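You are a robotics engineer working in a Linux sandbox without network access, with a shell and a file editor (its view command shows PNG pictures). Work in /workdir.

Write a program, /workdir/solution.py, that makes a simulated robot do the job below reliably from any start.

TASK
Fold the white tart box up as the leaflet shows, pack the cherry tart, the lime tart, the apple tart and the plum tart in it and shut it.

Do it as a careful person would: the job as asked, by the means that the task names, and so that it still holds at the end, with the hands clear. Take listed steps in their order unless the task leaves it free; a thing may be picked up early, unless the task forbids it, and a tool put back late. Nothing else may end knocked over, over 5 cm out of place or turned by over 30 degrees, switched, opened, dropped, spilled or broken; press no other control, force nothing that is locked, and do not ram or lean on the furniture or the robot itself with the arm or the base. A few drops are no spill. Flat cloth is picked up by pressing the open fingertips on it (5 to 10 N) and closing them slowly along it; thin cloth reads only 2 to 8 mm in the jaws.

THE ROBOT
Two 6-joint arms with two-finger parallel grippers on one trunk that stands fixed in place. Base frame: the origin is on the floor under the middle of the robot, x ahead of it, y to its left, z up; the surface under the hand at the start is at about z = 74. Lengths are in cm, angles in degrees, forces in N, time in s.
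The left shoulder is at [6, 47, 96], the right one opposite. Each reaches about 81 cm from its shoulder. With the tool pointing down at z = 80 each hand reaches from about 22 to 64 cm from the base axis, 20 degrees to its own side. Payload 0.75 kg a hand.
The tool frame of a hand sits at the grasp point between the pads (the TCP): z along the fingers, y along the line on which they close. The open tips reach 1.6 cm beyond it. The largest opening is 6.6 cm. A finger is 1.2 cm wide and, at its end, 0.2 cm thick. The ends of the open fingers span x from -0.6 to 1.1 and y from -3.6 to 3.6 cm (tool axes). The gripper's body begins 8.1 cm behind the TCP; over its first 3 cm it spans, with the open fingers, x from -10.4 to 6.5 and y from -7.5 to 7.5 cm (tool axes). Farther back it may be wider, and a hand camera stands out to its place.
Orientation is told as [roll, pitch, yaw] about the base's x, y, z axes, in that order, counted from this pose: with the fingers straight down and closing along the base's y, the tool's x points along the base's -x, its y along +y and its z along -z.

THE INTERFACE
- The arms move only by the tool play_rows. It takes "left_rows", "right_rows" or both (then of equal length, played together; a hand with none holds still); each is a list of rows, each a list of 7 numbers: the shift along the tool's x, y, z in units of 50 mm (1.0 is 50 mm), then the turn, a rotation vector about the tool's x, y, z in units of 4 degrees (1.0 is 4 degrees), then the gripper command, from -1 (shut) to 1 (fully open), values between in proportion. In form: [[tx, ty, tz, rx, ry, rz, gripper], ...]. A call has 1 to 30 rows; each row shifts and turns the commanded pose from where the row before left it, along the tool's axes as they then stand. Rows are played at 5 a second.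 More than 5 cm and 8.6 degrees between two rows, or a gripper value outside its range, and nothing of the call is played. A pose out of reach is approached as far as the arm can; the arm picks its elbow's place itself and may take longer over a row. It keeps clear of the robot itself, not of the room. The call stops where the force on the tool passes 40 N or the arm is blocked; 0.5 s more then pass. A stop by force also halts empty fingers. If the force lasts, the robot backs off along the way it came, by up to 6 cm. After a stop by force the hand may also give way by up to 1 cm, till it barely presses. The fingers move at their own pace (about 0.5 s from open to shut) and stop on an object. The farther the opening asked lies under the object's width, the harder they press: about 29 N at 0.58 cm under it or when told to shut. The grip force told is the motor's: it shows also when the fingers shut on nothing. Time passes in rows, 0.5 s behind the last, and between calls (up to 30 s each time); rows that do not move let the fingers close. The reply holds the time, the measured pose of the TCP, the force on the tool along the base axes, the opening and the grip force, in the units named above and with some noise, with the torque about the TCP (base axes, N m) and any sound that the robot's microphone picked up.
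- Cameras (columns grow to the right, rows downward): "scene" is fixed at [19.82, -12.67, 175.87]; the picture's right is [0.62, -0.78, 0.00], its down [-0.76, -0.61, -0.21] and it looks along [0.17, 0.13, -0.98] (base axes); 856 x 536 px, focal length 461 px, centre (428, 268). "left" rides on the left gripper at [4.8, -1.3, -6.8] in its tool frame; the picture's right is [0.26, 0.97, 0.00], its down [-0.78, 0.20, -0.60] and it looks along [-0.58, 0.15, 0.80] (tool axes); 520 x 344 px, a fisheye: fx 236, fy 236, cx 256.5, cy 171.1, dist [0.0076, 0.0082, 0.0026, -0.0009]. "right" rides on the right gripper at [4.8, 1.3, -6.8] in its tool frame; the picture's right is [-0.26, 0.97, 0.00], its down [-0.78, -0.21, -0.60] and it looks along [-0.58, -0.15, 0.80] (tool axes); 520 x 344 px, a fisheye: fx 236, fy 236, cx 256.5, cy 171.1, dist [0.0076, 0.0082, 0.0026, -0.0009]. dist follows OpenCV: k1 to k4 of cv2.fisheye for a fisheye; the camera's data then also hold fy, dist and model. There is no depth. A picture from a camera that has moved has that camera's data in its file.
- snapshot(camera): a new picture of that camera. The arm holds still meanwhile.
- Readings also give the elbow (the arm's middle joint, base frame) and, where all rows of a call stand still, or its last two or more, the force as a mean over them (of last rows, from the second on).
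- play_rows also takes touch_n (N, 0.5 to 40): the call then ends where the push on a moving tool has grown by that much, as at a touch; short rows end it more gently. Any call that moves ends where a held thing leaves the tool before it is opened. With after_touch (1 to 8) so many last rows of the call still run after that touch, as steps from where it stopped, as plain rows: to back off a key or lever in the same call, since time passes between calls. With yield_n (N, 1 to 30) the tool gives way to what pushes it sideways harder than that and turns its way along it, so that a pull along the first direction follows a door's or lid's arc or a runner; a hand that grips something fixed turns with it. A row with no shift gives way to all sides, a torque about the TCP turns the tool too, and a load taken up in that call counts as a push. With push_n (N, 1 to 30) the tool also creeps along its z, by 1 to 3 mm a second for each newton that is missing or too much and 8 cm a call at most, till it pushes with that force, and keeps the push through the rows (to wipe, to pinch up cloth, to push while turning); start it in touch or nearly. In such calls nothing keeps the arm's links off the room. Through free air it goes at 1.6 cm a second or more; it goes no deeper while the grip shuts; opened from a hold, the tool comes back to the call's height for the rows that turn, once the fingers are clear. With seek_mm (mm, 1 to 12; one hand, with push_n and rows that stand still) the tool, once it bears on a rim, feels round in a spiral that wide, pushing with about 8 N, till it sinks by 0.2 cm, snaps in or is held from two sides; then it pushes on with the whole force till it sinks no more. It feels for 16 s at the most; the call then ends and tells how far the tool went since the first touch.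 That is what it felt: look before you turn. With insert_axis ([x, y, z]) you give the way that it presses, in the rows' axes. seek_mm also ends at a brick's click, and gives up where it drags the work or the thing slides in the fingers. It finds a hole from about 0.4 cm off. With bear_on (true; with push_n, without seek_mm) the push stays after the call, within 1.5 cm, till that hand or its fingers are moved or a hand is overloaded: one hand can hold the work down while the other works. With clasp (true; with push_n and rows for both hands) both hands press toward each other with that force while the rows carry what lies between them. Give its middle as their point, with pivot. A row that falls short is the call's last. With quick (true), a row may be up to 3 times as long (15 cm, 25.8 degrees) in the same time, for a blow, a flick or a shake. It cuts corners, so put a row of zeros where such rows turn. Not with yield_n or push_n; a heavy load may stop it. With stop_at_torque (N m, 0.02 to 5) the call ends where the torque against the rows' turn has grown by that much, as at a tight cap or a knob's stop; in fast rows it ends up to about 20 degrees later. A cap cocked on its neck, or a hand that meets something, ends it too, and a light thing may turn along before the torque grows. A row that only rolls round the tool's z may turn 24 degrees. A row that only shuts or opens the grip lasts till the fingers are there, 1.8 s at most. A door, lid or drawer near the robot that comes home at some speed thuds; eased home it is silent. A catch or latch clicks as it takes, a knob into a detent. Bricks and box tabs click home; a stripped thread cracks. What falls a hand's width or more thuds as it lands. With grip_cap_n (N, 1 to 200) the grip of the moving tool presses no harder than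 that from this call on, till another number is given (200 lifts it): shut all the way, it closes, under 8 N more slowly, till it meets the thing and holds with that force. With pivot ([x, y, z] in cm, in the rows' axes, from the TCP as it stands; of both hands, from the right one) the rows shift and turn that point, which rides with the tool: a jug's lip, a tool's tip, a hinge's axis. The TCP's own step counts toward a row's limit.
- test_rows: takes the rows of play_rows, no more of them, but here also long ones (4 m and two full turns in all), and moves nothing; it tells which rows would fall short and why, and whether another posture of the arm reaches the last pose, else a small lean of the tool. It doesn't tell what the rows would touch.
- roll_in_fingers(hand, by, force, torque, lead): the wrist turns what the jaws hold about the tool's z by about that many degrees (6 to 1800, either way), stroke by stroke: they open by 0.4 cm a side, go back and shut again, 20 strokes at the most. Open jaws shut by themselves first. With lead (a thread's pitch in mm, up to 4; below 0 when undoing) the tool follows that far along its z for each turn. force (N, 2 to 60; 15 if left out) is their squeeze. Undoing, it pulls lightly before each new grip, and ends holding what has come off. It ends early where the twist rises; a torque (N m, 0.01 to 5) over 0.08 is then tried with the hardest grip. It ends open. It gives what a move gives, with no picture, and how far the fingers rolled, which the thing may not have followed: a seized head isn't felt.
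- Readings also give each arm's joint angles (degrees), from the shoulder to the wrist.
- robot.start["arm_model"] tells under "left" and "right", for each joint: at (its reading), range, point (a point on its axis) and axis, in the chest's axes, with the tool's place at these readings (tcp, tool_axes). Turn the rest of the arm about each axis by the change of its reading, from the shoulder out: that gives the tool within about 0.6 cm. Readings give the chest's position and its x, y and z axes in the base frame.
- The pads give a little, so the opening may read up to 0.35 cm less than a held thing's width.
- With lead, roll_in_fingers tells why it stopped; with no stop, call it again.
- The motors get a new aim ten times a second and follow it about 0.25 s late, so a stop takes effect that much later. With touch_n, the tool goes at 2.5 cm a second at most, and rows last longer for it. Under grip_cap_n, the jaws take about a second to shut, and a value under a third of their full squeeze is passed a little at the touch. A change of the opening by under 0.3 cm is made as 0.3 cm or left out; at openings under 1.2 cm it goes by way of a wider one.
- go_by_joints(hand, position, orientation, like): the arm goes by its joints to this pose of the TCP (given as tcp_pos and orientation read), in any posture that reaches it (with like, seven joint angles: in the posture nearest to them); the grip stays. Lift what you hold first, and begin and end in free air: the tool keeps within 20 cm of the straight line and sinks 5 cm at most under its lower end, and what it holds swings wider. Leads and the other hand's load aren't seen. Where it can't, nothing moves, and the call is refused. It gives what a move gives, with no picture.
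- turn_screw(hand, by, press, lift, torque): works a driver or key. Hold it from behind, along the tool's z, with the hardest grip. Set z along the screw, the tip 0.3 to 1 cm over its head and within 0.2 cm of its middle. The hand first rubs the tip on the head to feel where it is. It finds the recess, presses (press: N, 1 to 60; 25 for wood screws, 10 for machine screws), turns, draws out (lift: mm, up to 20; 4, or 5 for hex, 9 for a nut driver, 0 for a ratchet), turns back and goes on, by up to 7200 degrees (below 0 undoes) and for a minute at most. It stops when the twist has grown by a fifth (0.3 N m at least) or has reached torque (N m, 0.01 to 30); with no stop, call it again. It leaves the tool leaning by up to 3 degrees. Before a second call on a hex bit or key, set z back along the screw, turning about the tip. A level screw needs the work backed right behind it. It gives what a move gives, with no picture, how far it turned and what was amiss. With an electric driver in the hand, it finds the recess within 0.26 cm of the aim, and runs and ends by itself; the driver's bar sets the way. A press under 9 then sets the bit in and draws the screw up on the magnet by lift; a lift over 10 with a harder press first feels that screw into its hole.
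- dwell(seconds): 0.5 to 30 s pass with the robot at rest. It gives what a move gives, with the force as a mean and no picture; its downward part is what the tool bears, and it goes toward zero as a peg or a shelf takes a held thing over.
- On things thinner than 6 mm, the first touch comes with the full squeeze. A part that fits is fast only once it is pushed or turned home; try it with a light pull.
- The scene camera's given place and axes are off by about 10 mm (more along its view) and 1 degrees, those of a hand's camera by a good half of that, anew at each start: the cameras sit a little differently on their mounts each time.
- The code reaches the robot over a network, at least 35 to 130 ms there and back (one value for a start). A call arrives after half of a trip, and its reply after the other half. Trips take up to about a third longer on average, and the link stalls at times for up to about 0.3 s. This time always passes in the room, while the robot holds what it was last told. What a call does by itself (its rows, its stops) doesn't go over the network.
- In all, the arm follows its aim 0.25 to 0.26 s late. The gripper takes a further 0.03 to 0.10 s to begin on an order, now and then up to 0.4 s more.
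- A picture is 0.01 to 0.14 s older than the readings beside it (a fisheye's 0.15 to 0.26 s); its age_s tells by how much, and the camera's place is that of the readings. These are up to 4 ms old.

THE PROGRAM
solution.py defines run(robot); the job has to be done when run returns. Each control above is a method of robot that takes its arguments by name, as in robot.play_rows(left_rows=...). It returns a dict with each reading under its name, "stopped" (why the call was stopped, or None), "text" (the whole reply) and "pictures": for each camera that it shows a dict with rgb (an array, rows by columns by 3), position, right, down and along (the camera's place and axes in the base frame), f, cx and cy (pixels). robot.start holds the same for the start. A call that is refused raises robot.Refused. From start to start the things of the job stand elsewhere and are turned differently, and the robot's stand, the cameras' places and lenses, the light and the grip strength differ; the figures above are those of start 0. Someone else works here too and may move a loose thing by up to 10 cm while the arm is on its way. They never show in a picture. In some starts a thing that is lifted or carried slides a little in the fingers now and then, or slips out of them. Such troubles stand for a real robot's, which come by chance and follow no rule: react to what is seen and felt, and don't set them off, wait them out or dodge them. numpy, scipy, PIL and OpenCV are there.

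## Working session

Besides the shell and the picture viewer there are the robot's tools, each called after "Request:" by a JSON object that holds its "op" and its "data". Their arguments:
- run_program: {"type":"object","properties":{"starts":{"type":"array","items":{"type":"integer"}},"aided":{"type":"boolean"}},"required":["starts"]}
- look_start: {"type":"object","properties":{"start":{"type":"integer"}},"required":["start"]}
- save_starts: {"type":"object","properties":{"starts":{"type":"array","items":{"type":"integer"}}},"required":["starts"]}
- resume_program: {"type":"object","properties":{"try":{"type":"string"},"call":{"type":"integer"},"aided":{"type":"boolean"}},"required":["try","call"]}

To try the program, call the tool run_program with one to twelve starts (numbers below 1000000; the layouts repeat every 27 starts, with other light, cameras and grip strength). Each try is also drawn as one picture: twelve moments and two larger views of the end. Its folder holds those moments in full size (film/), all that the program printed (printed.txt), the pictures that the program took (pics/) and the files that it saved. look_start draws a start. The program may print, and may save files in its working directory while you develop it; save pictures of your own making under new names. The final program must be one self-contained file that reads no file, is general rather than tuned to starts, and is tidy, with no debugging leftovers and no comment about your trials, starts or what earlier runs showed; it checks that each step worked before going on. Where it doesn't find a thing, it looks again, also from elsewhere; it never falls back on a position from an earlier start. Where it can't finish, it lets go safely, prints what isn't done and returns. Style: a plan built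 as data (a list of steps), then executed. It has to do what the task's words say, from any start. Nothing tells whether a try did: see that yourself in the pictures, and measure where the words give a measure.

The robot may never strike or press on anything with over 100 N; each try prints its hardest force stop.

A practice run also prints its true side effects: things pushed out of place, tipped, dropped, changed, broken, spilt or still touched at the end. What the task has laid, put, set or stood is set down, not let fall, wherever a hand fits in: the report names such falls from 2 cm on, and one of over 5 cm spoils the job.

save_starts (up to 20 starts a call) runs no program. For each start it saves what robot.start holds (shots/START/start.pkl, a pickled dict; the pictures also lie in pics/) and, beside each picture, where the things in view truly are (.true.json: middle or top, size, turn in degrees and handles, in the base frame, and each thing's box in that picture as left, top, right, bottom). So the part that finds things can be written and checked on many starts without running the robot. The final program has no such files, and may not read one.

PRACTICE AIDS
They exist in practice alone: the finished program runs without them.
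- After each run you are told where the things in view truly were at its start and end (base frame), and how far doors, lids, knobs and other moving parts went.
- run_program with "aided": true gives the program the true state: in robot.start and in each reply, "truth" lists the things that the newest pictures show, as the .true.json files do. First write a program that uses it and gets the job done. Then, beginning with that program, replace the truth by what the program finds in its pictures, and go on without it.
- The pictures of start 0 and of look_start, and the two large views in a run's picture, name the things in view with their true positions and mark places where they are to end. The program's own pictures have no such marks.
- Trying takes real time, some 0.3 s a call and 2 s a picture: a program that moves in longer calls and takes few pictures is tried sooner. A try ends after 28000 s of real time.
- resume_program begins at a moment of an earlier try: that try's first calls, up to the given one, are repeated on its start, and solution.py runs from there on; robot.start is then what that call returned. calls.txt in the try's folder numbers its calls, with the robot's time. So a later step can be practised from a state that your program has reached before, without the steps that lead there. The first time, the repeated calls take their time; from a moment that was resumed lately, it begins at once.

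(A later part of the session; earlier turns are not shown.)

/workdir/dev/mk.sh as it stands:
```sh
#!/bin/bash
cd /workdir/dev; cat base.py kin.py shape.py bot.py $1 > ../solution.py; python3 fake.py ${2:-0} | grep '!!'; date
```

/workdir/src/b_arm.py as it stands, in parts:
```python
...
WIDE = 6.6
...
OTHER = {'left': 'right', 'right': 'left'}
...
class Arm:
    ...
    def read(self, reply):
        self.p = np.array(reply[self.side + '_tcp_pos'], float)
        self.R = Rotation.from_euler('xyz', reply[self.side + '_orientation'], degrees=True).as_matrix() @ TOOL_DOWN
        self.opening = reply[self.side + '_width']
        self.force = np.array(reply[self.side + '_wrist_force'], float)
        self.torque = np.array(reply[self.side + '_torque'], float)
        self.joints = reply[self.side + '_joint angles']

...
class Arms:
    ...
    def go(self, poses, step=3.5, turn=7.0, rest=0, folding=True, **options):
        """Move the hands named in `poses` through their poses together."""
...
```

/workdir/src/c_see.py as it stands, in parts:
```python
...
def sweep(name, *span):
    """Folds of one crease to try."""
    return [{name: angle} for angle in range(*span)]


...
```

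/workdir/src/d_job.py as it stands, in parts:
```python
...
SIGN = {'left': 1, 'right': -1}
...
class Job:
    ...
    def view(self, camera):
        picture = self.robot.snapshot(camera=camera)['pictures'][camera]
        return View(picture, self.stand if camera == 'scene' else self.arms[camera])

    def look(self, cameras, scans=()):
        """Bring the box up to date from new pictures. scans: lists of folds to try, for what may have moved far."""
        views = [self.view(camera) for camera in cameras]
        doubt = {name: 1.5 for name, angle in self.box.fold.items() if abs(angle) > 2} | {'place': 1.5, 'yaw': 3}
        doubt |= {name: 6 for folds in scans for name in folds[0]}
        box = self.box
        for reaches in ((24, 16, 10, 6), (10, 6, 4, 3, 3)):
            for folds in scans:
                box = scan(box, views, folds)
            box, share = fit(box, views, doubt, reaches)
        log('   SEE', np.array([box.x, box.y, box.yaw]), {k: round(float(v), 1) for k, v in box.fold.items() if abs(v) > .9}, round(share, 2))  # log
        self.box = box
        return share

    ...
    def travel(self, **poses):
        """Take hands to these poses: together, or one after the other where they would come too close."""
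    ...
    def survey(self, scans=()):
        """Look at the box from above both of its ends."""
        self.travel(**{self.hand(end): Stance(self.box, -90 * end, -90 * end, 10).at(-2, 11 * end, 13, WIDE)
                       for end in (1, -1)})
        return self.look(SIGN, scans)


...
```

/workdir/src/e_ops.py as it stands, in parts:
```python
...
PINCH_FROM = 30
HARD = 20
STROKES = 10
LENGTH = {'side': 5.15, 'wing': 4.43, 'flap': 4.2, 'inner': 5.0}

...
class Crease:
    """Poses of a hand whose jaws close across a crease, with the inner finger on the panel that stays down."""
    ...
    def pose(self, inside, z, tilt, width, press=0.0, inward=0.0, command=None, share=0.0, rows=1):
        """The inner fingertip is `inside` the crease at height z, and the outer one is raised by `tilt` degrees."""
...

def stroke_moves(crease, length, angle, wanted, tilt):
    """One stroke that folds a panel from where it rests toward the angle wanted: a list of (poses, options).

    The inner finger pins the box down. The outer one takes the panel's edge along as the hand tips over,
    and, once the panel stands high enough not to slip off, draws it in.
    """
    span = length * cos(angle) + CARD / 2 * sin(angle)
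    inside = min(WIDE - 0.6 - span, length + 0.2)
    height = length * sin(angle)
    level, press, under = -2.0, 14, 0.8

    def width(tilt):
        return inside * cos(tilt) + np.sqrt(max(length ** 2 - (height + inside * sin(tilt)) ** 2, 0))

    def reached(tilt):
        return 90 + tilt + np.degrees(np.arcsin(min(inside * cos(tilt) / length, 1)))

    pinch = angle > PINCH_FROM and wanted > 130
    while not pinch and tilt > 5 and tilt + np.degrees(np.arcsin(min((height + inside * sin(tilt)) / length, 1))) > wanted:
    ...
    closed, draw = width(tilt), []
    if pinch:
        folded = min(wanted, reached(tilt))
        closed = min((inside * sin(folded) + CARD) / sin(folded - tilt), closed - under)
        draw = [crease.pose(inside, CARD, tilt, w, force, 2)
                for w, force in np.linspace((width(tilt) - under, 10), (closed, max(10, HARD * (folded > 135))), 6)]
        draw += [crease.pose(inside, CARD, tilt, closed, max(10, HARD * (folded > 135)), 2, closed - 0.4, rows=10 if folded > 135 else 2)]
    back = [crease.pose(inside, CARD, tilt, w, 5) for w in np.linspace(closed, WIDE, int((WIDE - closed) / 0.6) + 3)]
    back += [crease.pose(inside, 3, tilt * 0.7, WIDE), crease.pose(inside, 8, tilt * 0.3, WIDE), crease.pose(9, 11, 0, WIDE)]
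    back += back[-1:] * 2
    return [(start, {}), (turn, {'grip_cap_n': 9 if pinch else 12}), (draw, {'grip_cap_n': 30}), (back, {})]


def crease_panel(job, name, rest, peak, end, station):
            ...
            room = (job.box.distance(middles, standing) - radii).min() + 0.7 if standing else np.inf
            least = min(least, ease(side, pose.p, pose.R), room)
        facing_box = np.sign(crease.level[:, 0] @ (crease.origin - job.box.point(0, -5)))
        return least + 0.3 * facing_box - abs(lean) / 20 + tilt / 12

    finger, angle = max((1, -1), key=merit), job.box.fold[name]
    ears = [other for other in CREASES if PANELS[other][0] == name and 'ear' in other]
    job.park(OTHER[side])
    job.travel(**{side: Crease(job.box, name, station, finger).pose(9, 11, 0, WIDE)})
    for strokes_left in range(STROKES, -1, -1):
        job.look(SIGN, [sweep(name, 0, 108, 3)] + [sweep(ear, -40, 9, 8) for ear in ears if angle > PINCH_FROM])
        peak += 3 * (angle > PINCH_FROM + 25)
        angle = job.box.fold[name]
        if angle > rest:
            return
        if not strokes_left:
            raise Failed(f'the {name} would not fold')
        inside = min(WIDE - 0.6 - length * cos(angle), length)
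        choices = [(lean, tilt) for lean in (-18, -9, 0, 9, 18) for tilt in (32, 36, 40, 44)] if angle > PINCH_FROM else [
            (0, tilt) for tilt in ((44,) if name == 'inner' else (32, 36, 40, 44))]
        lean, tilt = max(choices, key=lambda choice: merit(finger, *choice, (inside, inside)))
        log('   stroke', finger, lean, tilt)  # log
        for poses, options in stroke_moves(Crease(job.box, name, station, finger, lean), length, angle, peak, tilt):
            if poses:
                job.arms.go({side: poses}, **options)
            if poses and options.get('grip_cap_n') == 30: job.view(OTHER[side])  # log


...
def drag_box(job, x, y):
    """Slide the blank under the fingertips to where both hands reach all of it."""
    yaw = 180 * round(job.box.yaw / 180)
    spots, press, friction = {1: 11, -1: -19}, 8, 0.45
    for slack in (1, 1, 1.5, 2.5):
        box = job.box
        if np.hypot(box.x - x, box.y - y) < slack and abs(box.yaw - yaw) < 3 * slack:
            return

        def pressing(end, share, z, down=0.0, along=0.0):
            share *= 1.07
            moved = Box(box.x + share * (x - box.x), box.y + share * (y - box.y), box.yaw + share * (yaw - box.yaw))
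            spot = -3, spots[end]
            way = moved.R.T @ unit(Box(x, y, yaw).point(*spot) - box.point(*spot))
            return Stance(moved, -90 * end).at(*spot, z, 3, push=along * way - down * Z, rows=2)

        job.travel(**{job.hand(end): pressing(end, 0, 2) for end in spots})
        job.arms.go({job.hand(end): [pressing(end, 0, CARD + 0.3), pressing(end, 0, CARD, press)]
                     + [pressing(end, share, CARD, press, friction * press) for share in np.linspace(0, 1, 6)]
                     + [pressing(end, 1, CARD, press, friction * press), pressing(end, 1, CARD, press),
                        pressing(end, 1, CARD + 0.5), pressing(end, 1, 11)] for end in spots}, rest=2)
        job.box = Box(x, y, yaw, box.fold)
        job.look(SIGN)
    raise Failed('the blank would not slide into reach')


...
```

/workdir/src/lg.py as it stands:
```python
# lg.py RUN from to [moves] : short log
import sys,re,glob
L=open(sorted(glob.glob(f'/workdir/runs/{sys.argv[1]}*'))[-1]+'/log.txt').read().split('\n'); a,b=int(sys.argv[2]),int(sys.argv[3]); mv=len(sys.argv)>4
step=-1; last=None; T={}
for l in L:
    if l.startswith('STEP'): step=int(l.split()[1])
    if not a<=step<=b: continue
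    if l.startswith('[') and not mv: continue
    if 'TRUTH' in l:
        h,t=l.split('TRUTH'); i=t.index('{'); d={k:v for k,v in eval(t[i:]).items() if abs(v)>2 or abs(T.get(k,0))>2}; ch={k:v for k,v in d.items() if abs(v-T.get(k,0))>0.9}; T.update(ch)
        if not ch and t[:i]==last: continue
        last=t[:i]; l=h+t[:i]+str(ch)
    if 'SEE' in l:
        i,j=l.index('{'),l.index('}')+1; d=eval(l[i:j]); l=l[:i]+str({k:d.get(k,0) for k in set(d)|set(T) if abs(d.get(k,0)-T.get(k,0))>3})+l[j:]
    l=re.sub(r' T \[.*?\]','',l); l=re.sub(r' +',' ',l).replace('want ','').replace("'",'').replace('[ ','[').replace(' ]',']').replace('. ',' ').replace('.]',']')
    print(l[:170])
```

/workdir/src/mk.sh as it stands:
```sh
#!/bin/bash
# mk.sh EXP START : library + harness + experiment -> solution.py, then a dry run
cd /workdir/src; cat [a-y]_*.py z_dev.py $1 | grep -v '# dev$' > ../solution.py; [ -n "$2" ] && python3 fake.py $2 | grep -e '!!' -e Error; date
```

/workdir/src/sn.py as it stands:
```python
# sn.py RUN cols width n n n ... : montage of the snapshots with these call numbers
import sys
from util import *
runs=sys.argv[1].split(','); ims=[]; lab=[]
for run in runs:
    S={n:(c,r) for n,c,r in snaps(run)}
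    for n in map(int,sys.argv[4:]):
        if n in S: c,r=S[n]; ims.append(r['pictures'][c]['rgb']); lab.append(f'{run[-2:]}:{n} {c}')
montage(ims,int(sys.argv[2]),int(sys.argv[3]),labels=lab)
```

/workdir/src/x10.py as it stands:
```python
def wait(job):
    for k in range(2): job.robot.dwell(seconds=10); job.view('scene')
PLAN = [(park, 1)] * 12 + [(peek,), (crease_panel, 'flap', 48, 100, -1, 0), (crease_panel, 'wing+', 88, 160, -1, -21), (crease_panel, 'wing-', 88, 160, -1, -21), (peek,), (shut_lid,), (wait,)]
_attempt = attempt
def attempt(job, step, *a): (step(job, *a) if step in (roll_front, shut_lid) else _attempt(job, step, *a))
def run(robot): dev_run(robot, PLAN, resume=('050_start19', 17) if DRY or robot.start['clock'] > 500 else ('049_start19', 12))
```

```bash
cd /workdir/src; python3 lg.py 054 17 19 1 | tail -32
```

```text
[315] t=579 r [-1.5 -31.22 6.77] off [-0.47 -0.24 0.07] r [-0.2 0.7 -0.3] F [-0 0 2] w 0.0 gf 26.5
[317] t=587 r [-1.5 -5.25 10.63] off [0.08 -0.3 -0.05] r [0 0.3 -0.4] F [-3 -6 3] w 6.39 gf 0.1
 [318] left ([40.5, 0.5, 74.2], -8.0, 0) {inner: 85.8, back: 90.6, lid: 26.6, wing+: 89.0, back ear+: 91.8}
[319] t=588 r [-1.5 -3.91 9.59] off [0.1 -0.3 -0.07] r [-0 0.3 -0.5] F [0 -2 -2] w 6.39 gf 0.1
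 [320] left ([40.5, 0.5, 74.1], -8.0, 0) {rim: 94.7, lid: 43.8}
[321] t=589 r [-1.5 -2.96 8.31] off [0.12 -0.26 0.16] r [0.2 0 -0.4] F [-3 -6 1] w 6.39 gf 0.1
 [322] left ([40.5, 0.5, 74.1], -8.0, 0) {lid: 58.2}
[323] t=593 l [1.5 6.99 13.99] off [-0.12 -0.03 0.07] r [-0.2 -0.1 -0.1] F [-7 5 -0] w 2.91 gf 0.1
 [324] left ([40.4, 0.7, 74.1], -8.0, 0) {rim: 93.3}
[325] t=595 l [1.5 6.99 9.49] off [0.07 0.06 0.07] r [0.2 -0.2 -0.2] F [0 -1 3] w 2.91 gf 0.2
 [326] right ([40.3, 0.6, 74.1], -8.0, 0) {lid: 65.5}
[327] t=597 l [1.5 6.04 8.41] off [0.16 0.27 -0.12] r [0.5 -0.3 -0.1] F [1 1 4] w 2.61 gf 0.7
 [328] right ([40.3, 0.4, 74.1], -8.0, 0) {lid: 69.8, flap: 103.2}
[329] t=599 l [1.5 6.53 5.87] off [-0.03 0.08 -0.12] r [0.4 -0.2 -0.3] F [2 -0 2] w 2.61 gf 0.5
[329] t=599 r [-1.5 -2.5 7.24] off [-0.43 -0.07 -0.03] r [-0.1 0.2 0.6] F [-4 -6 1] w 6.39 gf 0.1
 [330] right ([40.2, 0.2, 74.1], -8.0, 0) {lid: 79.8, flap: 98.9}
[331] t=600 r [-1.5 -2.31 6.51] off [-0.3 -0.11 -0.04] r [-0 0.1 0.1] F [-4 -6 3] w 6.39 gf 0.1
 [332] right ([40.2, 0.2, 74.1], -8.0, 0) {flap: 97.9}
[333] t=602 l [1.95 7.12 7.83] off [-0.08 -0.09 -0.31] r [-0.1 0.2 0.1] F [6 -2 -4] w 2.61 gf 0.0
 [334] left ([40.1, 0.3, 74.1], -7.0, 0) {lid: 80.9, flap: 95.8}
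[335] t=604 r [-1.5 -2.2 5.35] off [-0.25 0.01 0.25] r [0.1 0.2 0.2] F [-4 -7 2] w 6.39 gf 0.2
 [336] left ([40.2, 0.3, 74.1], -7.0, 0) {lid: 89.0, flap: 91.2}
[337] t=607 l [1.5 6 5.4] off [-0.45 0.16 -0.56] r [0.9 0.5 -0.6] F [0 -1 9] w 0.0 gf 25.8
 [338] right ([40.1, 0.4, 74.1], -7.0, 0) {lid: 92.1, flap: 88.2}
[339] t=610 l [1.5 6 12] off [-0.2 -0.17 -0.4] r [0.2 0.3 -0.3] F [0 1 -4] w 0.0 gf 25.2
[339] t=610 r [-1.5 -4 12] off [-0.27 -0.15 -0.15] r [-0.2 0.5 0.1] F [4 7 -1] w 6.39 gf 0.0
 [340] right ([40.1, 0.4, 74.1], -7.0, 0) {back: 82.3, lid: 61.1, flap: 87.1, back ear+: 89.1, back ear-: 89.1}
STEP 18 after call 340 t=610 wait []
 [342] scene ([40.1, 0.4, 74.1], -7.0, 0) {back: 73.7, lid: 56.9}
 [344] scene ([40.1, 0.5, 74.1], -7.0, 0) {}
STEP 19 after call 344 t=631
```

Request:
{"op": "resume_program", "data": {"try": "049_start19", "call": 204, "aided": true}}

```text
start 19: the program ran to its end; ended at 570 s after 110 calls; force stops 0; side effects: none; picture: runs/055_start19/film.png
truly, at the start (base frame, cm): white tart box middle [46.2, 0.7, 74.1], turned 179.0 degrees; cherry tart middle [32.0, 30.9, 74.9], turned 63.0 degrees; white tart box inside top [46.2, 0.5, 74.3], turned 179.0 degrees; lime tart middle [30.0, -32.7, 74.9], turned 111.0 degrees; apple tart middle [50.0, 27.5, 74.9], turned 12.0 degrees; plum tart middle [62.6, -31.4, 74.9], turned 45.0 degrees; white tart box right back ear middle [35.3, -9.8, 74.1], turned to 0.0 degrees (shut 90.0, open 0.0); white tart box right front ear middle [35.7, 11.7, 74.1], turned to -0.0 degrees (shut 90.0, open 0.0); white tart box right lid wing middle [36.1, -20.4, 74.1], turned to 0.0 degrees (shut 90.0, open 0.0); white tart box back wall middle [46.0, -10.0, 74.1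], turned to -0.0 degrees (shut 90.0, open 0.0); white tart box right side middle [35.5, 0.9, 74.1], turned to -0.0 degrees (shut 90.0, open 0.0); white tart box lid middle [45.7, -20.2, 74.1], turned to 0.0 degrees (shut 90.0, open 0.0); white tart box inner wall middle [46.6, 17.1, 74.1], turned to 0.0 degrees (shut 90.0, open 0.0); white tart box wall top middle [46.5, 14.3, 74.1], turned to -0.0 degrees (shut 90.0, open 0.0); white tart box front wall middle [46.4, 11.4, 74.1], turned to -0.0 degrees (shut 90.0, open 0.0); white tart box lid flap middle [45.5, -30.0, 74.1], turned to 0.0 degrees (shut 90.0, open 0.0)
truly, at the end (base frame, cm): white tart box middle [40.6, 0.4, 74.2], turned 174.0 degrees; cherry tart middle [32.0, 30.9, 74.9], turned 63.0 degrees; white tart box inside top [40.5, 0.3, 74.3], turned 174.0 degrees; lime tart middle [26.7, -33.4, 74.9], turned 112.0 degrees; apple tart middle [50.0, 27.5, 74.9], turned 12.0 degrees; plum tart middle [62.6, -31.4, 74.9], turned 45.0 degrees; white tart box right lid wing middle [30.1, -19.8, 76.1], turned to 76.6 degrees (shut 90.0, open 0.0); white tart box lid middle [38.3, -20.4, 74.1], turned to 0.0 degrees (shut 90.0, open 0.0); white tart box left lid wing middle [45.7, -21.5, 76.1], turned to 95.3 degrees (shut 90.0, open 0.0); white tart box lid flap middle [37.3, -29.2, 75.8], turned to 51.7 degrees (shut 90.0, open 0.0); white tart box right back ear middle [34.4, -6.6, 76.7], turned to 93.3 degrees (shut 90.0, open 0.0); white tart box back wall middle [39.4, -10.2, 74.2], turned to -0.0 degrees (shut 90.0, open 0.0); white tart box left back ear middle [45.0, -7.8, 76.7], turned to 91.8 degrees (shut 90.0, open 0.0); white tart box right side middle [32.4, 1.3, 76.7], turned to 89.5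 degrees (shut 90.0, open 0.0); white tart box left side middle [48.7, -0.4, 76.7], turned to 89.5 degrees (shut 90.0, open 0.0); hand wheel middle [30.3, 44.8, 75.7], turned -90.0 degrees
truly, parts that move: white tart box right back ear turns from 90 (shut) to 0 (open) degrees: 0 at the start, 0 to 93.5 on the way, 93.3 at the end; white tart box right front ear turns from 90 (shut) to 0 (open) degrees: -0 at the start, -0 to 89.6 on the way, 89.6 at the end; white tart box right lid wing turns from 90 (shut) to 0 (open) degrees: 0 at the start, 0 to 140.1 on the way, 76.6 at the end; white tart box back wall turns from 90 (shut) to 0 (open) degrees: -0 at the start, -0.1 to -0 on the way, -0 at the end; white tart box right side turns from 90 (shut) to 0 (open) degrees: -0 at the start, -0 to 89.6 on the way, 89.5 at the end; white tart box lid turns from 90 (shut) to 0 (open) degrees: 0 at the start, 0 to 0.1 on the way, 0 at the end; white tart box inner wall turns from 90 (shut) to 0 (open) degrees: 0 at the start, 0 to 87.7 on the way, 87.7 at the end; white tart box wall top turns from 90 (shut) to 0 (open) degrees: -0 at the start, -0 to 91.5 on the way, 91.5 at the end
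FAILED the wing- would not fold
```

```bash
cd /workdir/src; python3 lg.py 055 12 16; python3 lg.py 055 17 19 1 | tail -26
```

```text
STEP 12 after call 204 t=370 peek []
 !!GAP 205 [1.8 0]
 !! [right hand out of reach, approached as far as the arm can: row 2 (row 2: the arm would meet the other arm; short by 0.4 cm and 0.0 degrees)]
 RETRY a pose is out of reach
 !!GAP 206 [-1.5 9]
 !!GAP 208 [1.6 0]
 [212] left ([38.1, -0.9, 74.2], -5.0, 0) {front: 89.4, rim: 91.5, inner: 87.7, side+: 89.6, side-: 89.6, back ear+: 91.9, back ear-: 93.5}
 [213] right ([38.1, -0.9, 74.2], -5.0, 0) {front ear-: 89.6}
 SEE [38.23 -0.7 -4.67] {front ear-: 93.5, front ear+: 90.0} 0.92
STEP 13 after call 214 t=386 crease_panel [flap, 48, 100, -1, 0]
 SEE [38.25 -0.8 -4.83] {front ear-: 93.5, front ear+: 90.0} 0.96
 stroke 1 0 44
 [222] left ([38.3, -0.5, 74.2], -5.0, 0) {flap: 28.3}
 SEE [38.46 -0.36 -4.99] {front ear+: 90.0, front ear-: 93.5} 0.96
 stroke 1 0 44
 [227] left ([38.3, -0.4, 74.2], -5.0, 0) {flap: 52.1}
 SEE [38.47 -0.23 -5.02] {front ear+: 90.0, front ear-: 93.5} 0.95
STEP 14 after call 228 t=412 crease_panel [wing+, 88, 160, -1, -21]
 SEE [38.5 -0.23 -5.1] {front ear+: 90.0, front ear-: 93.5} 0.97
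 stroke 1 0 44
 [235] left ([38.4, -0.4, 74.2], -5.0, 0) {wing+: 3.0}
 SEE [38.52 -0.23 -5.11] {front ear+: 90.0, front ear-: 93.5} 0.96
 stroke 1 0 44
 [240] left ([38.6, -0.3, 74.2], -6.0, 0) {wing+: 31.0}
 SEE [38.77 -0.17 -6.07] {front ear+: 90.0, front ear-: 93.5} 0.96
 stroke 1 0 44
 [245] left ([38.6, -0.3, 74.2], -6.0, 0) {wing+: 153.0}
 [247] left ([38.4, -0.3, 74.2], -6.0, 0) {wing+: 85.9}
 SEE [38.53 -0.14 -5.95] {front ear+: 90.0, front ear-: 93.5} 0.96
 stroke 1 0 44
 [252] left ([38.5, -0.3, 74.2], -6.0, 0) {wing+: 165.1}
 [254] left ([38.4, -0.2, 74.2], -6.0, 0) {wing+: 95.5}
 SEE [38.62 -0.06 -5.9] {front ear+: 90.0, front ear-: 93.5} 0.95
STEP 15 after call 255 t=466 crease_panel [wing-, 88, 160, -1, -21]
 SEE [38.59 -0.09 -5.89] {front ear+: 90.0, front ear-: 93.5} 0.93
 stroke -1 0 44
 [262] left ([38.7, -0.1, 74.2], -6.0, 0) {}
 SEE [38.79 0.01 -5.92] {front ear+: 90.0, front ear-: 93.5} 0.96
 stroke -1 0 44
 [267] left ([38.7, -0.2, 74.2], -6.0, 0) {wing-: 25.0}
 SEE [38.8 0.01 -5.78] {front ear+: 90.0, wing-: 12.9, front ear-: 93.5} 0.94
 stroke -1 0 32
 [272] left ([38.9, 0.0, 74.2], -6.0, 0) {wing-: 26.4}
 SEE [39 0.13 -5.79] {front ear+: 90.0, wing-: 12.1, front ear-: 93.5} 0.93
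 stroke -1 0 32
 [277] left ([39.1, 0.1, 74.2], -6.0, 0) {wing-: 28.1}
 SEE [39.18 0.26 -5.74] {front ear+: 90.0, wing-: 8.4, front ear-: 93.5} 0.94
 stroke -1 0 32
 [282] left ([39.3, 0.2, 74.2], -6.0, 0) {}
 SEE [39.4 0.33 -5.79] {front ear+: 90.0, wing-: 11.2, front ear-: 93.5} 0.95
 stroke -1 0 32
 [287] left ([39.4, 0.2, 74.2], -6.0, 0) {wing-: 30.5}
 SEE [39.54 0.35 -5.81] {front ear+: 90.0, wing-: 11.4, front ear-: 93.5} 0.94
 stroke -1 0 32
 [292] left ([39.6, 0.2, 74.2], -6.0, 0) {}
 SEE [39.69 0.39 -5.76] {front ear+: 90.0, wing-: 11.8, front ear-: 93.5} 0.92
 stroke -1 0 32
 [297] left ([39.8, 0.3, 74.2], -6.0, 0) {}
 SEE [39.92 0.48 -5.81] {front ear+: 90.0, wing-: 12.1, front ear-: 93.5} 0.94
 stroke -1 0 32
 [302] left ([40.1, 0.4, 74.2], -6.0, 0) {}
 SEE [40.21 0.54 -5.95] {front ear+: 90.0, wing-: 35.1, front ear-: 93.5} 0.96
 stroke -1 0 32
 [307] left ([40.1, 0.4, 74.2], -6.0, 0) {wing-: 140.1}
 [309] left ([40.6, 0.4, 74.2], -6.0, 0) {wing-: 76.6}
 SEE [40.7 0.59 -6.25] {front ear+: 90.0, front ear-: 93.5} 0.93
 RETRY the wing- would not fold
FAILED the wing- would not fold
```

```bash
cd /workdir/src; python3 sn.py 055 2 800 267 268 302 303; cat t14.py | head -30
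```

```text
(1600, 1058)
from util import *
from e_ops import *
import itertools
class A:
    def __init__(s): s.poses=[]
class FJ(Job):
    def __init__(s,box): s.box=box; s.P=[]; s.arms=s
    def go(s,poses,**k):
        for h,w in poses.items(): s.P+=[(h,p) for p in w]
    def travel(s,**p): s.go({h:[q] for h,q in p.items()})
    def view(s,*a): pass
    def look(s,*a): pass
def best(box,end,ops):
    j=FJ(box)
    for f,*a in ops: f(j,*a)
    W=[(p.p,p.R,min(p.width,WIDE)) for h,p in j.P]; side=j.hand(end); out=[]
    for v,look,toward,lean,w in itertools.product(range(-6,7,1),(0,90,180,270),(0,),(10,18,25,32),(3,6.6)):
        if look*end in(180,-180): look=-180*end
        p=Stance(box,look,-90*end,lean).at(0,v,CARD,w); m,r=hand_spheres(p.p,p.R,w)
        c=(box.distance(m)-r)[6:].min(); g=min(hand_gap((p.p,p.R,w),x) for x in W); e=ease(side,p.p,p.R)
        out.append((min(c+.7,g,e+2),v,look,lean,w,c,g,e))
    for o in sorted(out)[::-1][:7]: print('  ',np.round(o,1))
if __name__=='__main__':
    F={'side+':87,'side-':87}; fe={'front ear+':95,'front ear-':95}; be={'back ear+':95,'back ear-':95}
    print('front ears'); best(Box(40,2,0,F),-1,[(fold_ear,1,1),(fold_ear,1,-1)])
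    print('back ears'); best(Box(40,2,0,F|fe),1,[(fold_ear,-1,1),(fold_ear,-1,-1)])
    print('roll'); best(Box(40,2,0,F|fe|be),-1,[(roll_front,)])
```

View /tmp/m.png

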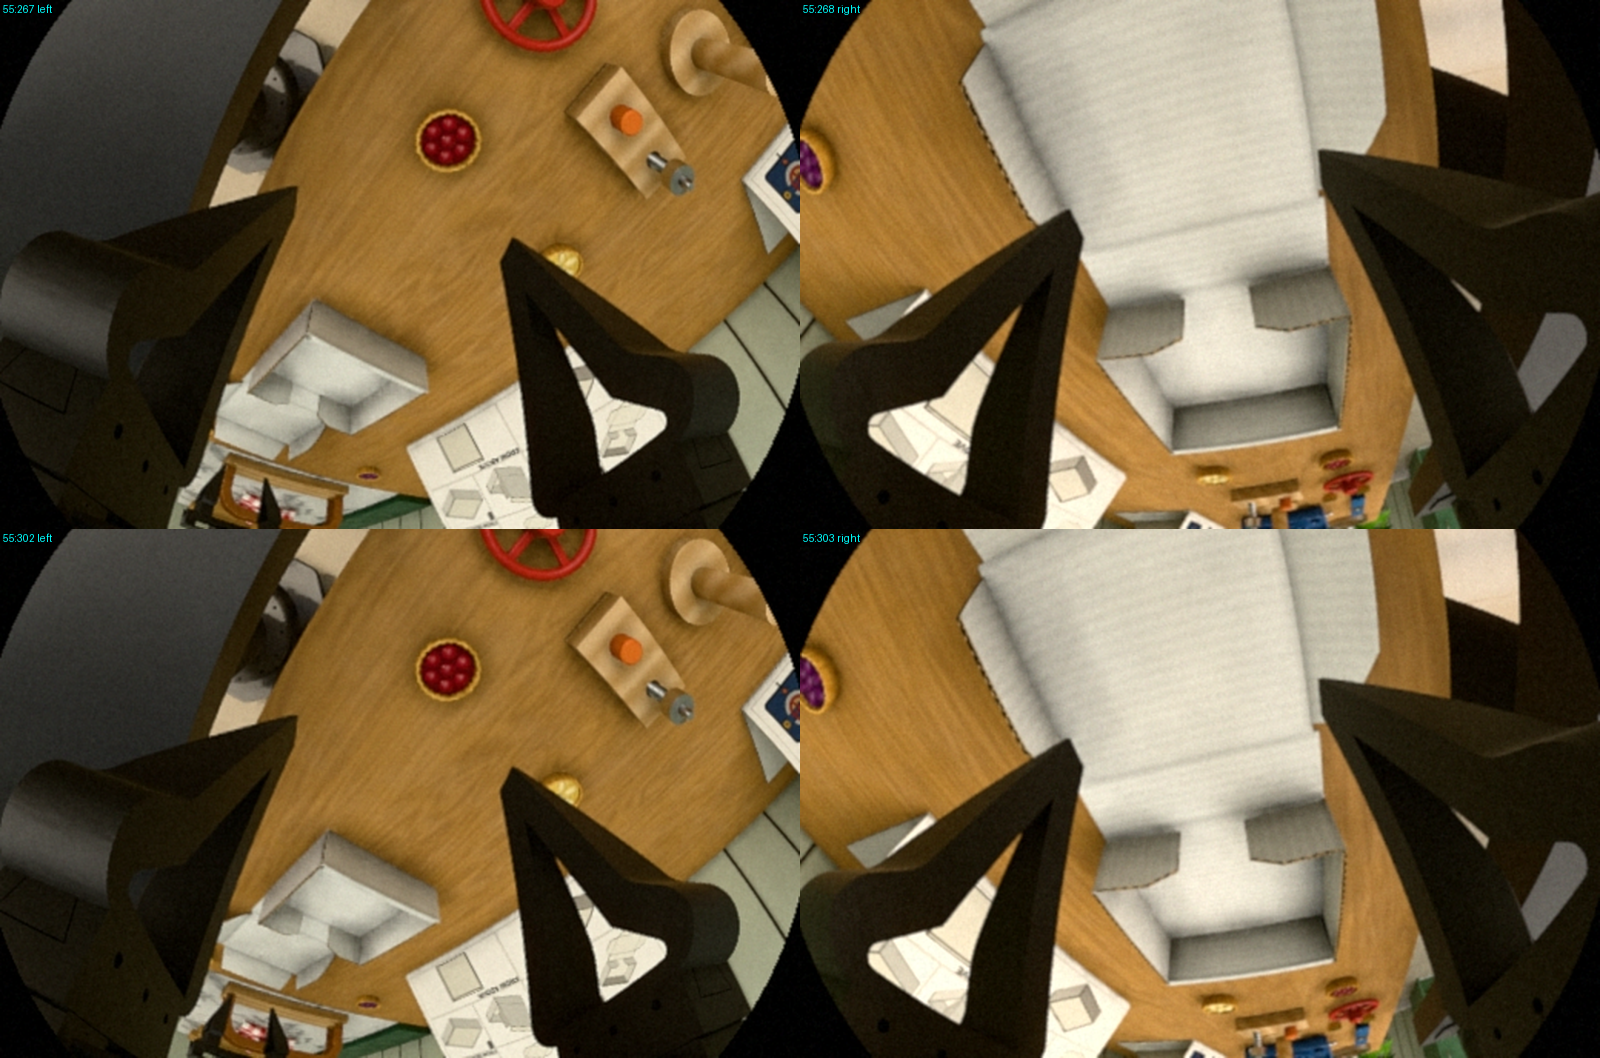

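```bash
cd /workdir/src; python3 lg.py 055 13 15 1 | grep -v SEE | head -52 | cut -c1-140
```

```text
STEP 13 after call 214 t=386 crease_panel [flap, 48, 100, -1, 0]
[215] t=389 l [-13.77 30.68 21.6] off [-0.03 -0.34 0.09] r [0 -0.3 -0.3] F [4 -3 -0] w 6.6 gf 0.1
[216] t=393 r [0.45 -22.8 12.6] off [0 -0.16 -0.03] r [-0 -0 0.3] F [3 4 -1] w 6.6 gf 0.1
 [217] left ([38.1, -0.9, 74.2], -5.0, 0) {side+: 89.6, back ear+: 91.9, back ear-: 93.5}
 stroke 1 0 44
[219] t=395 r [-0 -27.49 0.27] off [-0.21 -0.2 0.12] r [-0.2 0.4 0.2] F [-4 -3 24] w 6.6 gf 0.1
[220] t=399 r [-0 -26.7 0.3] off [-0.07 -0.07 0.17] r [0.3 0.3 -0.8] F [-3 -8 22] w 4.98 gf 8.0
[221] t=402 r [-0 -19.5 11] off [0.07 0.18 0.03] r [0.1 -0.1 0.2] F [0 0 -3] w 6.6 gf 0.1
 [222] left ([38.3, -0.5, 74.2], -5.0, 0) {flap: 28.3}
 stroke 1 0 44
[224] t=405 r [-0 -27.04 0.27] off [0.04 -0.35 0.1] r [-0 -0 -0] F [0 -1 28] w 6.57 gf 0.0
[225] t=408 r [-0 -26.25 0.3] off [0.13 0.05 -0.07] r [1.3 0 -0.9] F [-2 -6 19] w 2.91 gf 0.1
[226] t=412 r [-0 -19.5 11] off [0.18 -0.07 -0.01] r [-0.1 -0.2 0] F [1 1 -3] w 6.6 gf 0.1
 [227] left ([38.3, -0.4, 74.2], -5.0, 0) {flap: 52.1}
STEP 14 after call 228 t=412 crease_panel [wing+, 88, 160, -1, -21]
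[229] t=416 r [1.95 -20.55 12.6] off [0.1 -0.02 0.13] r [0.1 -0.1 -0.1] F [-4 -4 0] w 6.6 gf 0.0
 [230] left ([38.3, -0.4, 74.2], -5.0, 0) {side-: 89.6}
 stroke 1 0 44
[232] t=419 r [6.87 -21 0.27] off [0.03 -0.49 0.14] r [-0.3 0.3 -0.1] F [-5 -4 24] w 6.6 gf 0.1
[233] t=422 r [6.07 -21 0.3] off [-0.14 -0.37 0.01] r [0.6 0.9 -1.2] F [1 -2 22] w 4.62 gf 0.0
[234] t=426 r [-1.35 -21 11] off [-0.01 0.07 -0.01] r [0 0.2 0.4] F [5 4 -2] w 6.57 gf 0.1
 [235] left ([38.4, -0.4, 74.2], -5.0, 0) {wing+: 3.0}
 stroke 1 0 44
[237] t=428 r [6.87 -21 0.27] off [-0.28 -0.42 0.16] r [-0.4 0.4 0.2] F [-3 -1 24] w 6.54 gf 0.0
[238] t=432 r [6.08 -21 0.3] off [-0.11 -0.29 0.2] r [1.2 0.8 -1.8] F [-0 -4 24] w 5.1 gf 5.4
[239] t=435 r [-1.35 -21 11] off [-0.09 -0.24 -0] r [0 0 0.2] F [5 4 -2] w 6.6 gf 0.0
 [240] left ([38.6, -0.3, 74.2], -6.0, 0) {wing+: 31.0}
 stroke 1 0 44
[242] t=438 r [6.3 -21 0.27] off [0.04 -0.17 0.15] r [0 0.2 0.2] F [0 0 20] w 6.6 gf 0.0
[243] t=442 r [5.51 -21 0.3] off [-0.24 -0.09 -0.07] r [0.4 0.5 -0.8] F [3 0 20] w 2.88 gf 0.0
[244] t=446 r [5.51 -21 0.3] off [0.17 -0.15 0.16] r [0.4 0.1 -0.7] F [7 1 21] w 0.87 gf 15.9
 [245] left ([38.6, -0.3, 74.2], -6.0, 0) {wing+: 153.0}
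[246] t=451 r [-1.35 -21 11] off [0.01 -0.07 -0.13] r [0 0.1 0.3] F [5 4 -2] w 6.6 gf 0.0
 [247] left ([38.4, -0.3, 74.2], -6.0, 0) {wing+: 85.9}
 stroke 1 0 44
[249] t=454 r [3.81 -21 0.27] off [-0.18 -0.32 0.15] r [-0.2 0.4 -0.1] F [-2 0 22] w 6.6 gf 0.0
[250] t=457 r [3.02 -21 0.3] off [-0.4 -0.25 -0.08] r [0.4 0.6 -0.9] F [-1 -0 22] w 2.31 gf 0.1
[251] t=461 r [3.02 -21 0.3] off [-0.29 -0.26 0.04] r [0.4 0.4 -0.9] F [3 -2 27] w 1.38 gf 0.2
 [252] left ([38.5, -0.3, 74.2], -6.0, 0) {wing+: 165.1}
[253] t=466 r [-1.35 -21 11] off [-0.06 0.18 -0.04] r [0.1 -0.1 0.1] F [0 1 -4] w 6.57 gf 0.0
 [254] left ([38.4, -0.2, 74.2], -6.0, 0) {wing+: 95.5}
STEP 15 after call 255 t=466 crease_panel [wing-, 88, 160, -1, -21]
[256] t=468 r [-1.95 -20.55 12.6] off [0.04 0.05 0.01] r [0.1 -0.1 0.2] F [4 4 -2] w 6.57 gf 0.1
 stroke -1 0 44
[259] t=470 r [-6.87 -21 0.27] off [-0.31 -0.5 0.1] r [-0.6 0.3 0.1] F [-2 -3 24] w 6.54 gf 0.0
[260] t=474 r [-6.07 -21 0.3] off [-0.07 -0.35 -0] r [-0.5 -0.6 1.1] F [-8 -4 21] w 4.74 gf 0.1
[261] t=477 r [1.35 -21 11] off [-0.04 -0.09 0.21] r [-0 -0.3 0.2] F [0 0 -3] w 6.57 gf 0.0
 [262] left ([38.7, -0.1, 74.2], -6.0, 0) {}
 stroke -1 0 44
[264] t=480 r [-6.87 -21 0.27] off [-0.23 -0.19 0.09] r [-0.1 -0.1 -0.2] F [0 -1 26] w 6.54 gf 0.1
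[265] t=483 r [-6.08 -21 0.3] off [-0.13 -0.03 0.04] r [-0.2 -0.9 0.9] F [-7 -2 21] w 4.77 gf 5.5
[266] t=486 r [1.35 -21 11] off [0.1 0.17 0.13] r [0.3 -0.2 0.2] F [-0 0 -3] w 6.57 gf 0.2
```

```bash
cd /workdir/src; python3 - <<'E'
s=open('e_ops.py').read()
s=s.replace("def stroke_moves(crease, length, angle, wanted, tilt):","def stroke_moves(crease, length, angle, wanted, tilt, level):")
s=s.replace("    level, press, under = -2.0, 14, 0.8\n","    press, under = 14, 0.8\n")
s=s.replace('''    back += [crease.pose(inside, 3, tilt * 0.7, WIDE), crease.pose(inside, 8, tilt * 0.3, WIDE), crease.pose(9, 11, 0, WIDE)]
    back += back[-1:] * 2
''','''    back += [crease.pose(inside, 3, tilt * 0.7, WIDE), crease.pose(inside, 8, tilt * 0.3, WIDE)]
''')
a=s.index("    job.travel(**{side: Crease(job.box, name, station, finger).pose(9, 11, 0, WIDE)})")
b=s.index("        peak += 3")
s=s[:a]+'''    job.travel(**{side: Crease(job.box, name, station, finger).pose(-2, 10, 0, WIDE)})
    for stroke, level in enumerate(LEVELS + (None,)):
        views = []
        for inside in (-2, 9):
            job.arms.go({side: [Crease(job.box, name, station, finger).pose(inside, 10.5, 0, WIDE)]}, rest=2)
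            views.append(job.view(side))
        job.look(views + [job.view(OTHER[side])],
                 [sweep(name, 0, 108, 3)] + [sweep(ear, -40, 9, 8) for ear in ears if angle > PINCH_FROM])
'''+s[b:]
s=s.replace("        if not strokes_left:\n","        if level is None:\n")
s=s.replace("length, angle, peak, tilt):\n            if poses:","length, angle, peak, tilt, level):\n            if poses:")
s=s.replace("STROKES = 10\n","LEVELS = (-2.3, -2.8, -2, -3.3, -1.5, -2.3, -3.8, -2, -2.8, -2.3)    # for each stroke, how the jaws start out tipped\n")
s=s.replace("        job.look(SIGN)\n","        job.look([job.view(side) for side in SIGN])\n")
s=s.replace("for stroke, level in enumerate(LEVELS + (None,)):","for level in LEVELS + (None,):")
open('e_ops.py','w').write(s)
s=open('d_job.py').read()
s=s.replace('''    def look(self, cameras, scans=()):
        """Bring the box up to date from new pictures. scans: lists of folds to try, for what may have moved far."""
        views = [self.view(camera) for camera in cameras]
''','''    def look(self, views, scans=()):
        """Bring the box up to date from new pictures. scans: lists of folds to try, for what may have moved far."""
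''')
s=s.replace("return self.look(SIGN, scans)","return self.look([self.view(side) for side in SIGN], scans)")
open('d_job.py','w').write(s)
E
sed -i "s/resume=.*/resume=('055_start19', 15))/" x10.py; ./mk.sh x10.py 19
```

```text
   !!EASE 314 left [-2.4 19. ] [-55.38  75.85   2.08  17.69 119.56 -43.07]
   !!GAP 316 [0.3 3. ]
   !!EASE 316 left [-2.4  2. ] [-55.94  78.98   2.08  18.62 118.13 -43.99]
   !!GAP 318 [1.2 0. ]
!! sim time 104.2
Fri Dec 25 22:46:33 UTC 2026
```

Request:
{"op": "resume_program", "data": {"try": "055_start19", "call": 255, "aided": true}}

```text
start 19: the program ran to its end; ended at 633 s after 100 calls; force stops 0; side effects: none; picture: runs/056_start19/film.png
truly, at the start (base frame, cm): white tart box middle [46.2, 0.7, 74.1], turned 179.0 degrees; cherry tart middle [32.0, 30.9, 74.9], turned 63.0 degrees; white tart box inside top [46.2, 0.5, 74.3], turned 179.0 degrees; lime tart middle [30.0, -32.7, 74.9], turned 111.0 degrees; apple tart middle [50.0, 27.5, 74.9], turned 12.0 degrees; plum tart middle [62.6, -31.4, 74.9], turned 45.0 degrees; white tart box right back ear middle [35.3, -9.8, 74.1], turned to 0.0 degrees (shut 90.0, open 0.0); white tart box right front ear middle [35.7, 11.7, 74.1], turned to -0.0 degrees (shut 90.0, open 0.0); white tart box right lid wing middle [36.1, -20.4, 74.1], turned to 0.0 degrees (shut 90.0, open 0.0); white tart box back wall middle [46.0, -10.0, 74.1], turned to -0.0 degrees (shut 90.0, open 0.0); white tart box right side middle [35.5, 0.9, 74.1], turned to -0.0 degrees (shut 90.0, open 0.0); white tart box lid middle [45.7, -20.2, 74.1], turned to 0.0 degrees (shut 90.0, open 0.0); white tart box inner wall middle [46.6, 17.1, 74.1], turned to 0.0 degrees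 (shut 90.0, open 0.0); white tart box wall top middle [46.5, 14.3, 74.1], turned to -0.0 degrees (shut 90.0, open 0.0); white tart box front wall middle [46.4, 11.4, 74.1], turned to -0.0 degrees (shut 90.0, open 0.0); white tart box lid flap middle [45.5, -30.0, 74.1], turned to 0.0 degrees (shut 90.0, open 0.0)
truly, at the end (base frame, cm): white tart box inside top [40.6, 0.7, 74.3], turned 173.0 degrees; lime tart middle [26.7, -33.4, 74.9], turned 112.0 degrees; apple tart middle [50.0, 27.5, 74.9], turned 12.0 degrees; plum tart middle [62.6, -31.4, 74.9], turned 45.0 degrees; white tart box wall top middle [41.6, 8.7, 79.2], turned to 92.8 degrees (shut 90.0, open 0.0); white tart box back wall middle [39.5, -7.3, 76.7], turned to 87.7 degrees (shut 90.0, open 0.0); white tart box lid middle [40.5, 0.2, 78.9], turned to 94.8 degrees (shut 90.0, open 0.0); white tart box inner wall middle [41.5, 8.3, 76.7], turned to 86.5 degrees (shut 90.0, open 0.0); white tart box front wall middle [41.6, 9.0, 76.7], turned to 89.5 degrees (shut 90.0, open 0.0); white tart box lid flap middle [41.5, 7.8, 76.5], turned to 84.8 degrees (shut 90.0, open 0.0); white tart box right back ear middle [34.3, -6.2, 76.7], turned to 89.5 degrees (shut 90.0, open 0.0); white tart box right front ear middle [36.4, 9.3, 76.7], turned to 89.6 degrees (shut 90.0, open 0.0); white tart box left side middle [48.7, -0.2, 76.7], turned to 89.8 degrees (shut 90.0, open 0.0); white tart box right lid wing middle [32.9, 1.4, 76.9], turned to 89.3 degrees (shut 90.0, open 0.0); white tart box right side middle [32.5, 1.9, 76.7], turned to 89.8 degrees (shut 90.0, open 0.0); tart box leaflet middle [72.4, 4.2, 87.3], turned -93.0 degrees
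truly, parts that move: white tart box right back ear turns from 90 (shut) to 0 (open) degrees: 0 at the start, 0 to 93.5 on the way, 89.5 at the end; white tart box right front ear turns from 90 (shut) to 0 (open) degrees: -0 at the start, -0 to 90.2 on the way, 89.6 at the end; white tart box right lid wing turns from 90 (shut) to 0 (open) degrees: 0 at the start, 0 to 162.2 on the way, 89.3 at the end; white tart box back wall turns from 90 (shut) to 0 (open) degrees: -0 at the start, -0.2 to 90.6 on the way, 87.7 at the end; white tart box right side turns from 90 (shut) to 0 (open) degrees: -0 at the start, -0 to 89.8 on the way, 89.8 at the end; white tart box lid turns from 90 (shut) to 0 (open) degrees: 0 at the start, -1.2 to 94.9 on the way, 94.8 at the end; white tart box inner wall turns from 90 (shut) to 0 (open) degrees: 0 at the start, 0 to 87.9 on the way, 86.5 at the end; white tart box wall top turns from 90 (shut) to 0 (open) degrees: -0 at the start, -0 to 94.5 on the way, 92.8 at the end
```

```bash
cd /workdir/src; python3 lg.py 056 12 16; python3 lg.py 056 17 19 1 | tail -26
```

```text
STEP 15 after call 255 t=466 crease_panel [wing-, 88, 160, -1, -21]
 [258] right ([38.4, -0.2, 74.2], -6.0, 0) {flap: 51.9, side-: 89.6, wing+: 95.5, back ear+: 91.8, back ear-: 93.3}
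 [260] right ([38.4, -0.2, 74.2], -6.0, 0) {side+: 89.5}
 SEE [38.62 -0.1 -5.83] {inner: 87.7, front ear+: 90.0, rim: 91.8, front: 88.1, front ear-: 93.5} 0.92
 stroke -1 0 32
 [266] right ([38.5, -0.2, 74.2], -6.0, 0) {wing-: 16.5}
 SEE [38.7 -0.12 -5.84] {inner: 87.7, front ear+: 90.0, rim: 91.8, front: 88.3, front ear-: 93.5} 0.91
 stroke -1 0 32
 [274] right ([38.5, -0.2, 74.2], -6.0, 0) {wing-: 27.4}
 SEE [38.68 -0.07 -5.8] {inner: 87.7, front ear+: 90.0, rim: 91.8, front: 88.5, front ear-: 93.5} 0.92
 stroke -1 0 32
 [282] right ([39.0, 0.1, 74.2], -6.0, 0) {wing-: 34.0}
 SEE [39.16 0.22 -5.94] {inner: 87.7, front ear+: 90.0, rim: 91.8, front: 88.5, front ear-: 93.5} 0.94
 stroke -1 0 32
 [289] left ([38.9, 0.2, 74.2], -6.0, 0) {wing-: 124.2}
 [292] right ([39.6, 0.3, 74.1], -6.0, 0) {wing-: 67.7}
 SEE [39.79 0.45 -6] {inner: 87.7, front ear+: 90.0, rim: 91.8, front: 88.5, front ear-: 93.5} 0.95
 stroke -1 0 32
 [299] left ([39.7, 0.4, 74.2], -6.0, 0) {wing-: 157.1}
 [302] right ([40.2, 0.5, 74.2], -6.0, 0) {wing-: 87.0}
 SEE [40.34 0.64 -6.08] {inner: 87.7, front ear+: 90.0, rim: 91.9, front: 88.4, front ear-: 93.5} 0.91
 stroke -1 0 32
 [309] left ([40.2, 0.5, 74.2], -6.0, 0) {wing-: 162.2}
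 [312] right ([40.7, 0.7, 74.2], -6.0, 0) {wing-: 93.1}
 SEE [40.9 0.78 -6.21] {inner: 87.7, front ear+: 90.0, rim: 91.9, front: 88.6, front ear-: 93.5} 0.91
STEP 16 after call 315 t=556 peek []
 [317] left ([40.7, 0.7, 74.2], -6.0, 0) {front: 89.4, rim: 91.3, inner: 87.9, front ear-: 89.6}
 SEE [40.87 0.89 -5.96] {front ear+: 90.0, front ear-: 93.5} 0.87
[332] t=589 r [-1.5 -2.96 8.31] off [0.17 -0.03 0.12] r [0.3 0.5 -0.6] F [-3 -5 3] w 6.39 gf 0.2
 [333] left ([40.8, 0.6, 74.1], -7.0, 0) {lid: 60.3}
[334] t=593 l [1.5 7.89 15.02] off [0.05 -0.1 0.05] r [-0.1 -0.1 -0.1] F [-8 7 -1] w 3.09 gf 0.1
 [335] left ([40.7, 0.8, 74.1], -7.0, 0) {}
[336] t=595 l [1.5 7.89 10.52] off [0.08 -0.05 0.3] r [0.1 -0.4 -0.1] F [2 -2 2] w 3.12 gf 0.3
 [337] right ([40.7, 0.7, 74.1], -7.0, 0) {lid: 64.7}
[338] t=598 l [1.5 6.04 8.41] off [0.46 0.73 -0.09] r [0.5 -0.3 0.4] F [1 1 4] w 2.43 gf 0.8
 [339] right ([40.8, 0.7, 74.1], -8.0, 0) {lid: 71.3, flap: 93.7}
[340] t=601 l [1.5 6.53 5.87] off [0.27 0.38 -0.06] r [-0.2 -0.2 0.2] F [4 -0 3] w 2.55 gf 0.6
[340] t=601 r [-1.5 -2.5 7.24] off [-0.1 -0.07 -0.12] r [-0.3 0.1 0.1] F [-3 -6 2] w 6.39 gf 0.7
 [341] right ([40.8, 0.6, 74.1], -8.0, 0) {back: 86.7, lid: 83.6, flap: 92.1, back ear+: 89.4, back ear-: 89.6}
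[342] t=602 r [-1.5 -2.31 6.51] off [-0.16 0 0.02] r [-0.1 0.2 0] F [-3 -6 2] w 6.39 gf 0.0
 [343] right ([40.8, 0.7, 74.1], -8.0, 0) {}
[344] t=604 l [1.95 7.12 7.83] off [-0.11 -0.09 -0.35] r [-0.1 0.2 0] F [6 -2 -3] w 2.52 gf 0.2
 [345] left ([40.5, 0.8, 74.1], -8.0, 0) {}
[346] t=606 r [-1.5 -2.2 5.35] off [-0.14 0.14 0.27] r [0.6 0 0.3] F [-5 -6 3] w 6.39 gf 0.4
 [347] left ([40.6, 0.8, 74.1], -8.0, 0) {lid: 91.7, flap: 87.9}
[348] t=609 l [1.5 6 5.4] off [-0.54 0.15 -0.58] r [0.8 0.4 -0.7] F [1 1 14] w 0.0 gf 23.9
 [349] right ([40.6, 0.9, 74.1], -7.0, 0) {rim: 92.8, lid: 94.9, flap: 84.7}
[350] t=612 l [1.5 6 12] off [-0.25 -0.17 -0.43] r [0.1 0.3 -0.2] F [-1 0 -3] w 0.0 gf 23.9
[350] t=612 r [-1.5 -4 12] off [-0.11 -0.13 -0.14] r [-0.5 0.1 0.1] F [4 6 -1] w 6.39 gf 0.1
 [351] right ([40.6, 0.9, 74.1], -7.0, 0) {back: 87.7}
STEP 18 after call 351 t=612 wait []
 [353] scene None {}
STEP 19 after call 355 t=633
```

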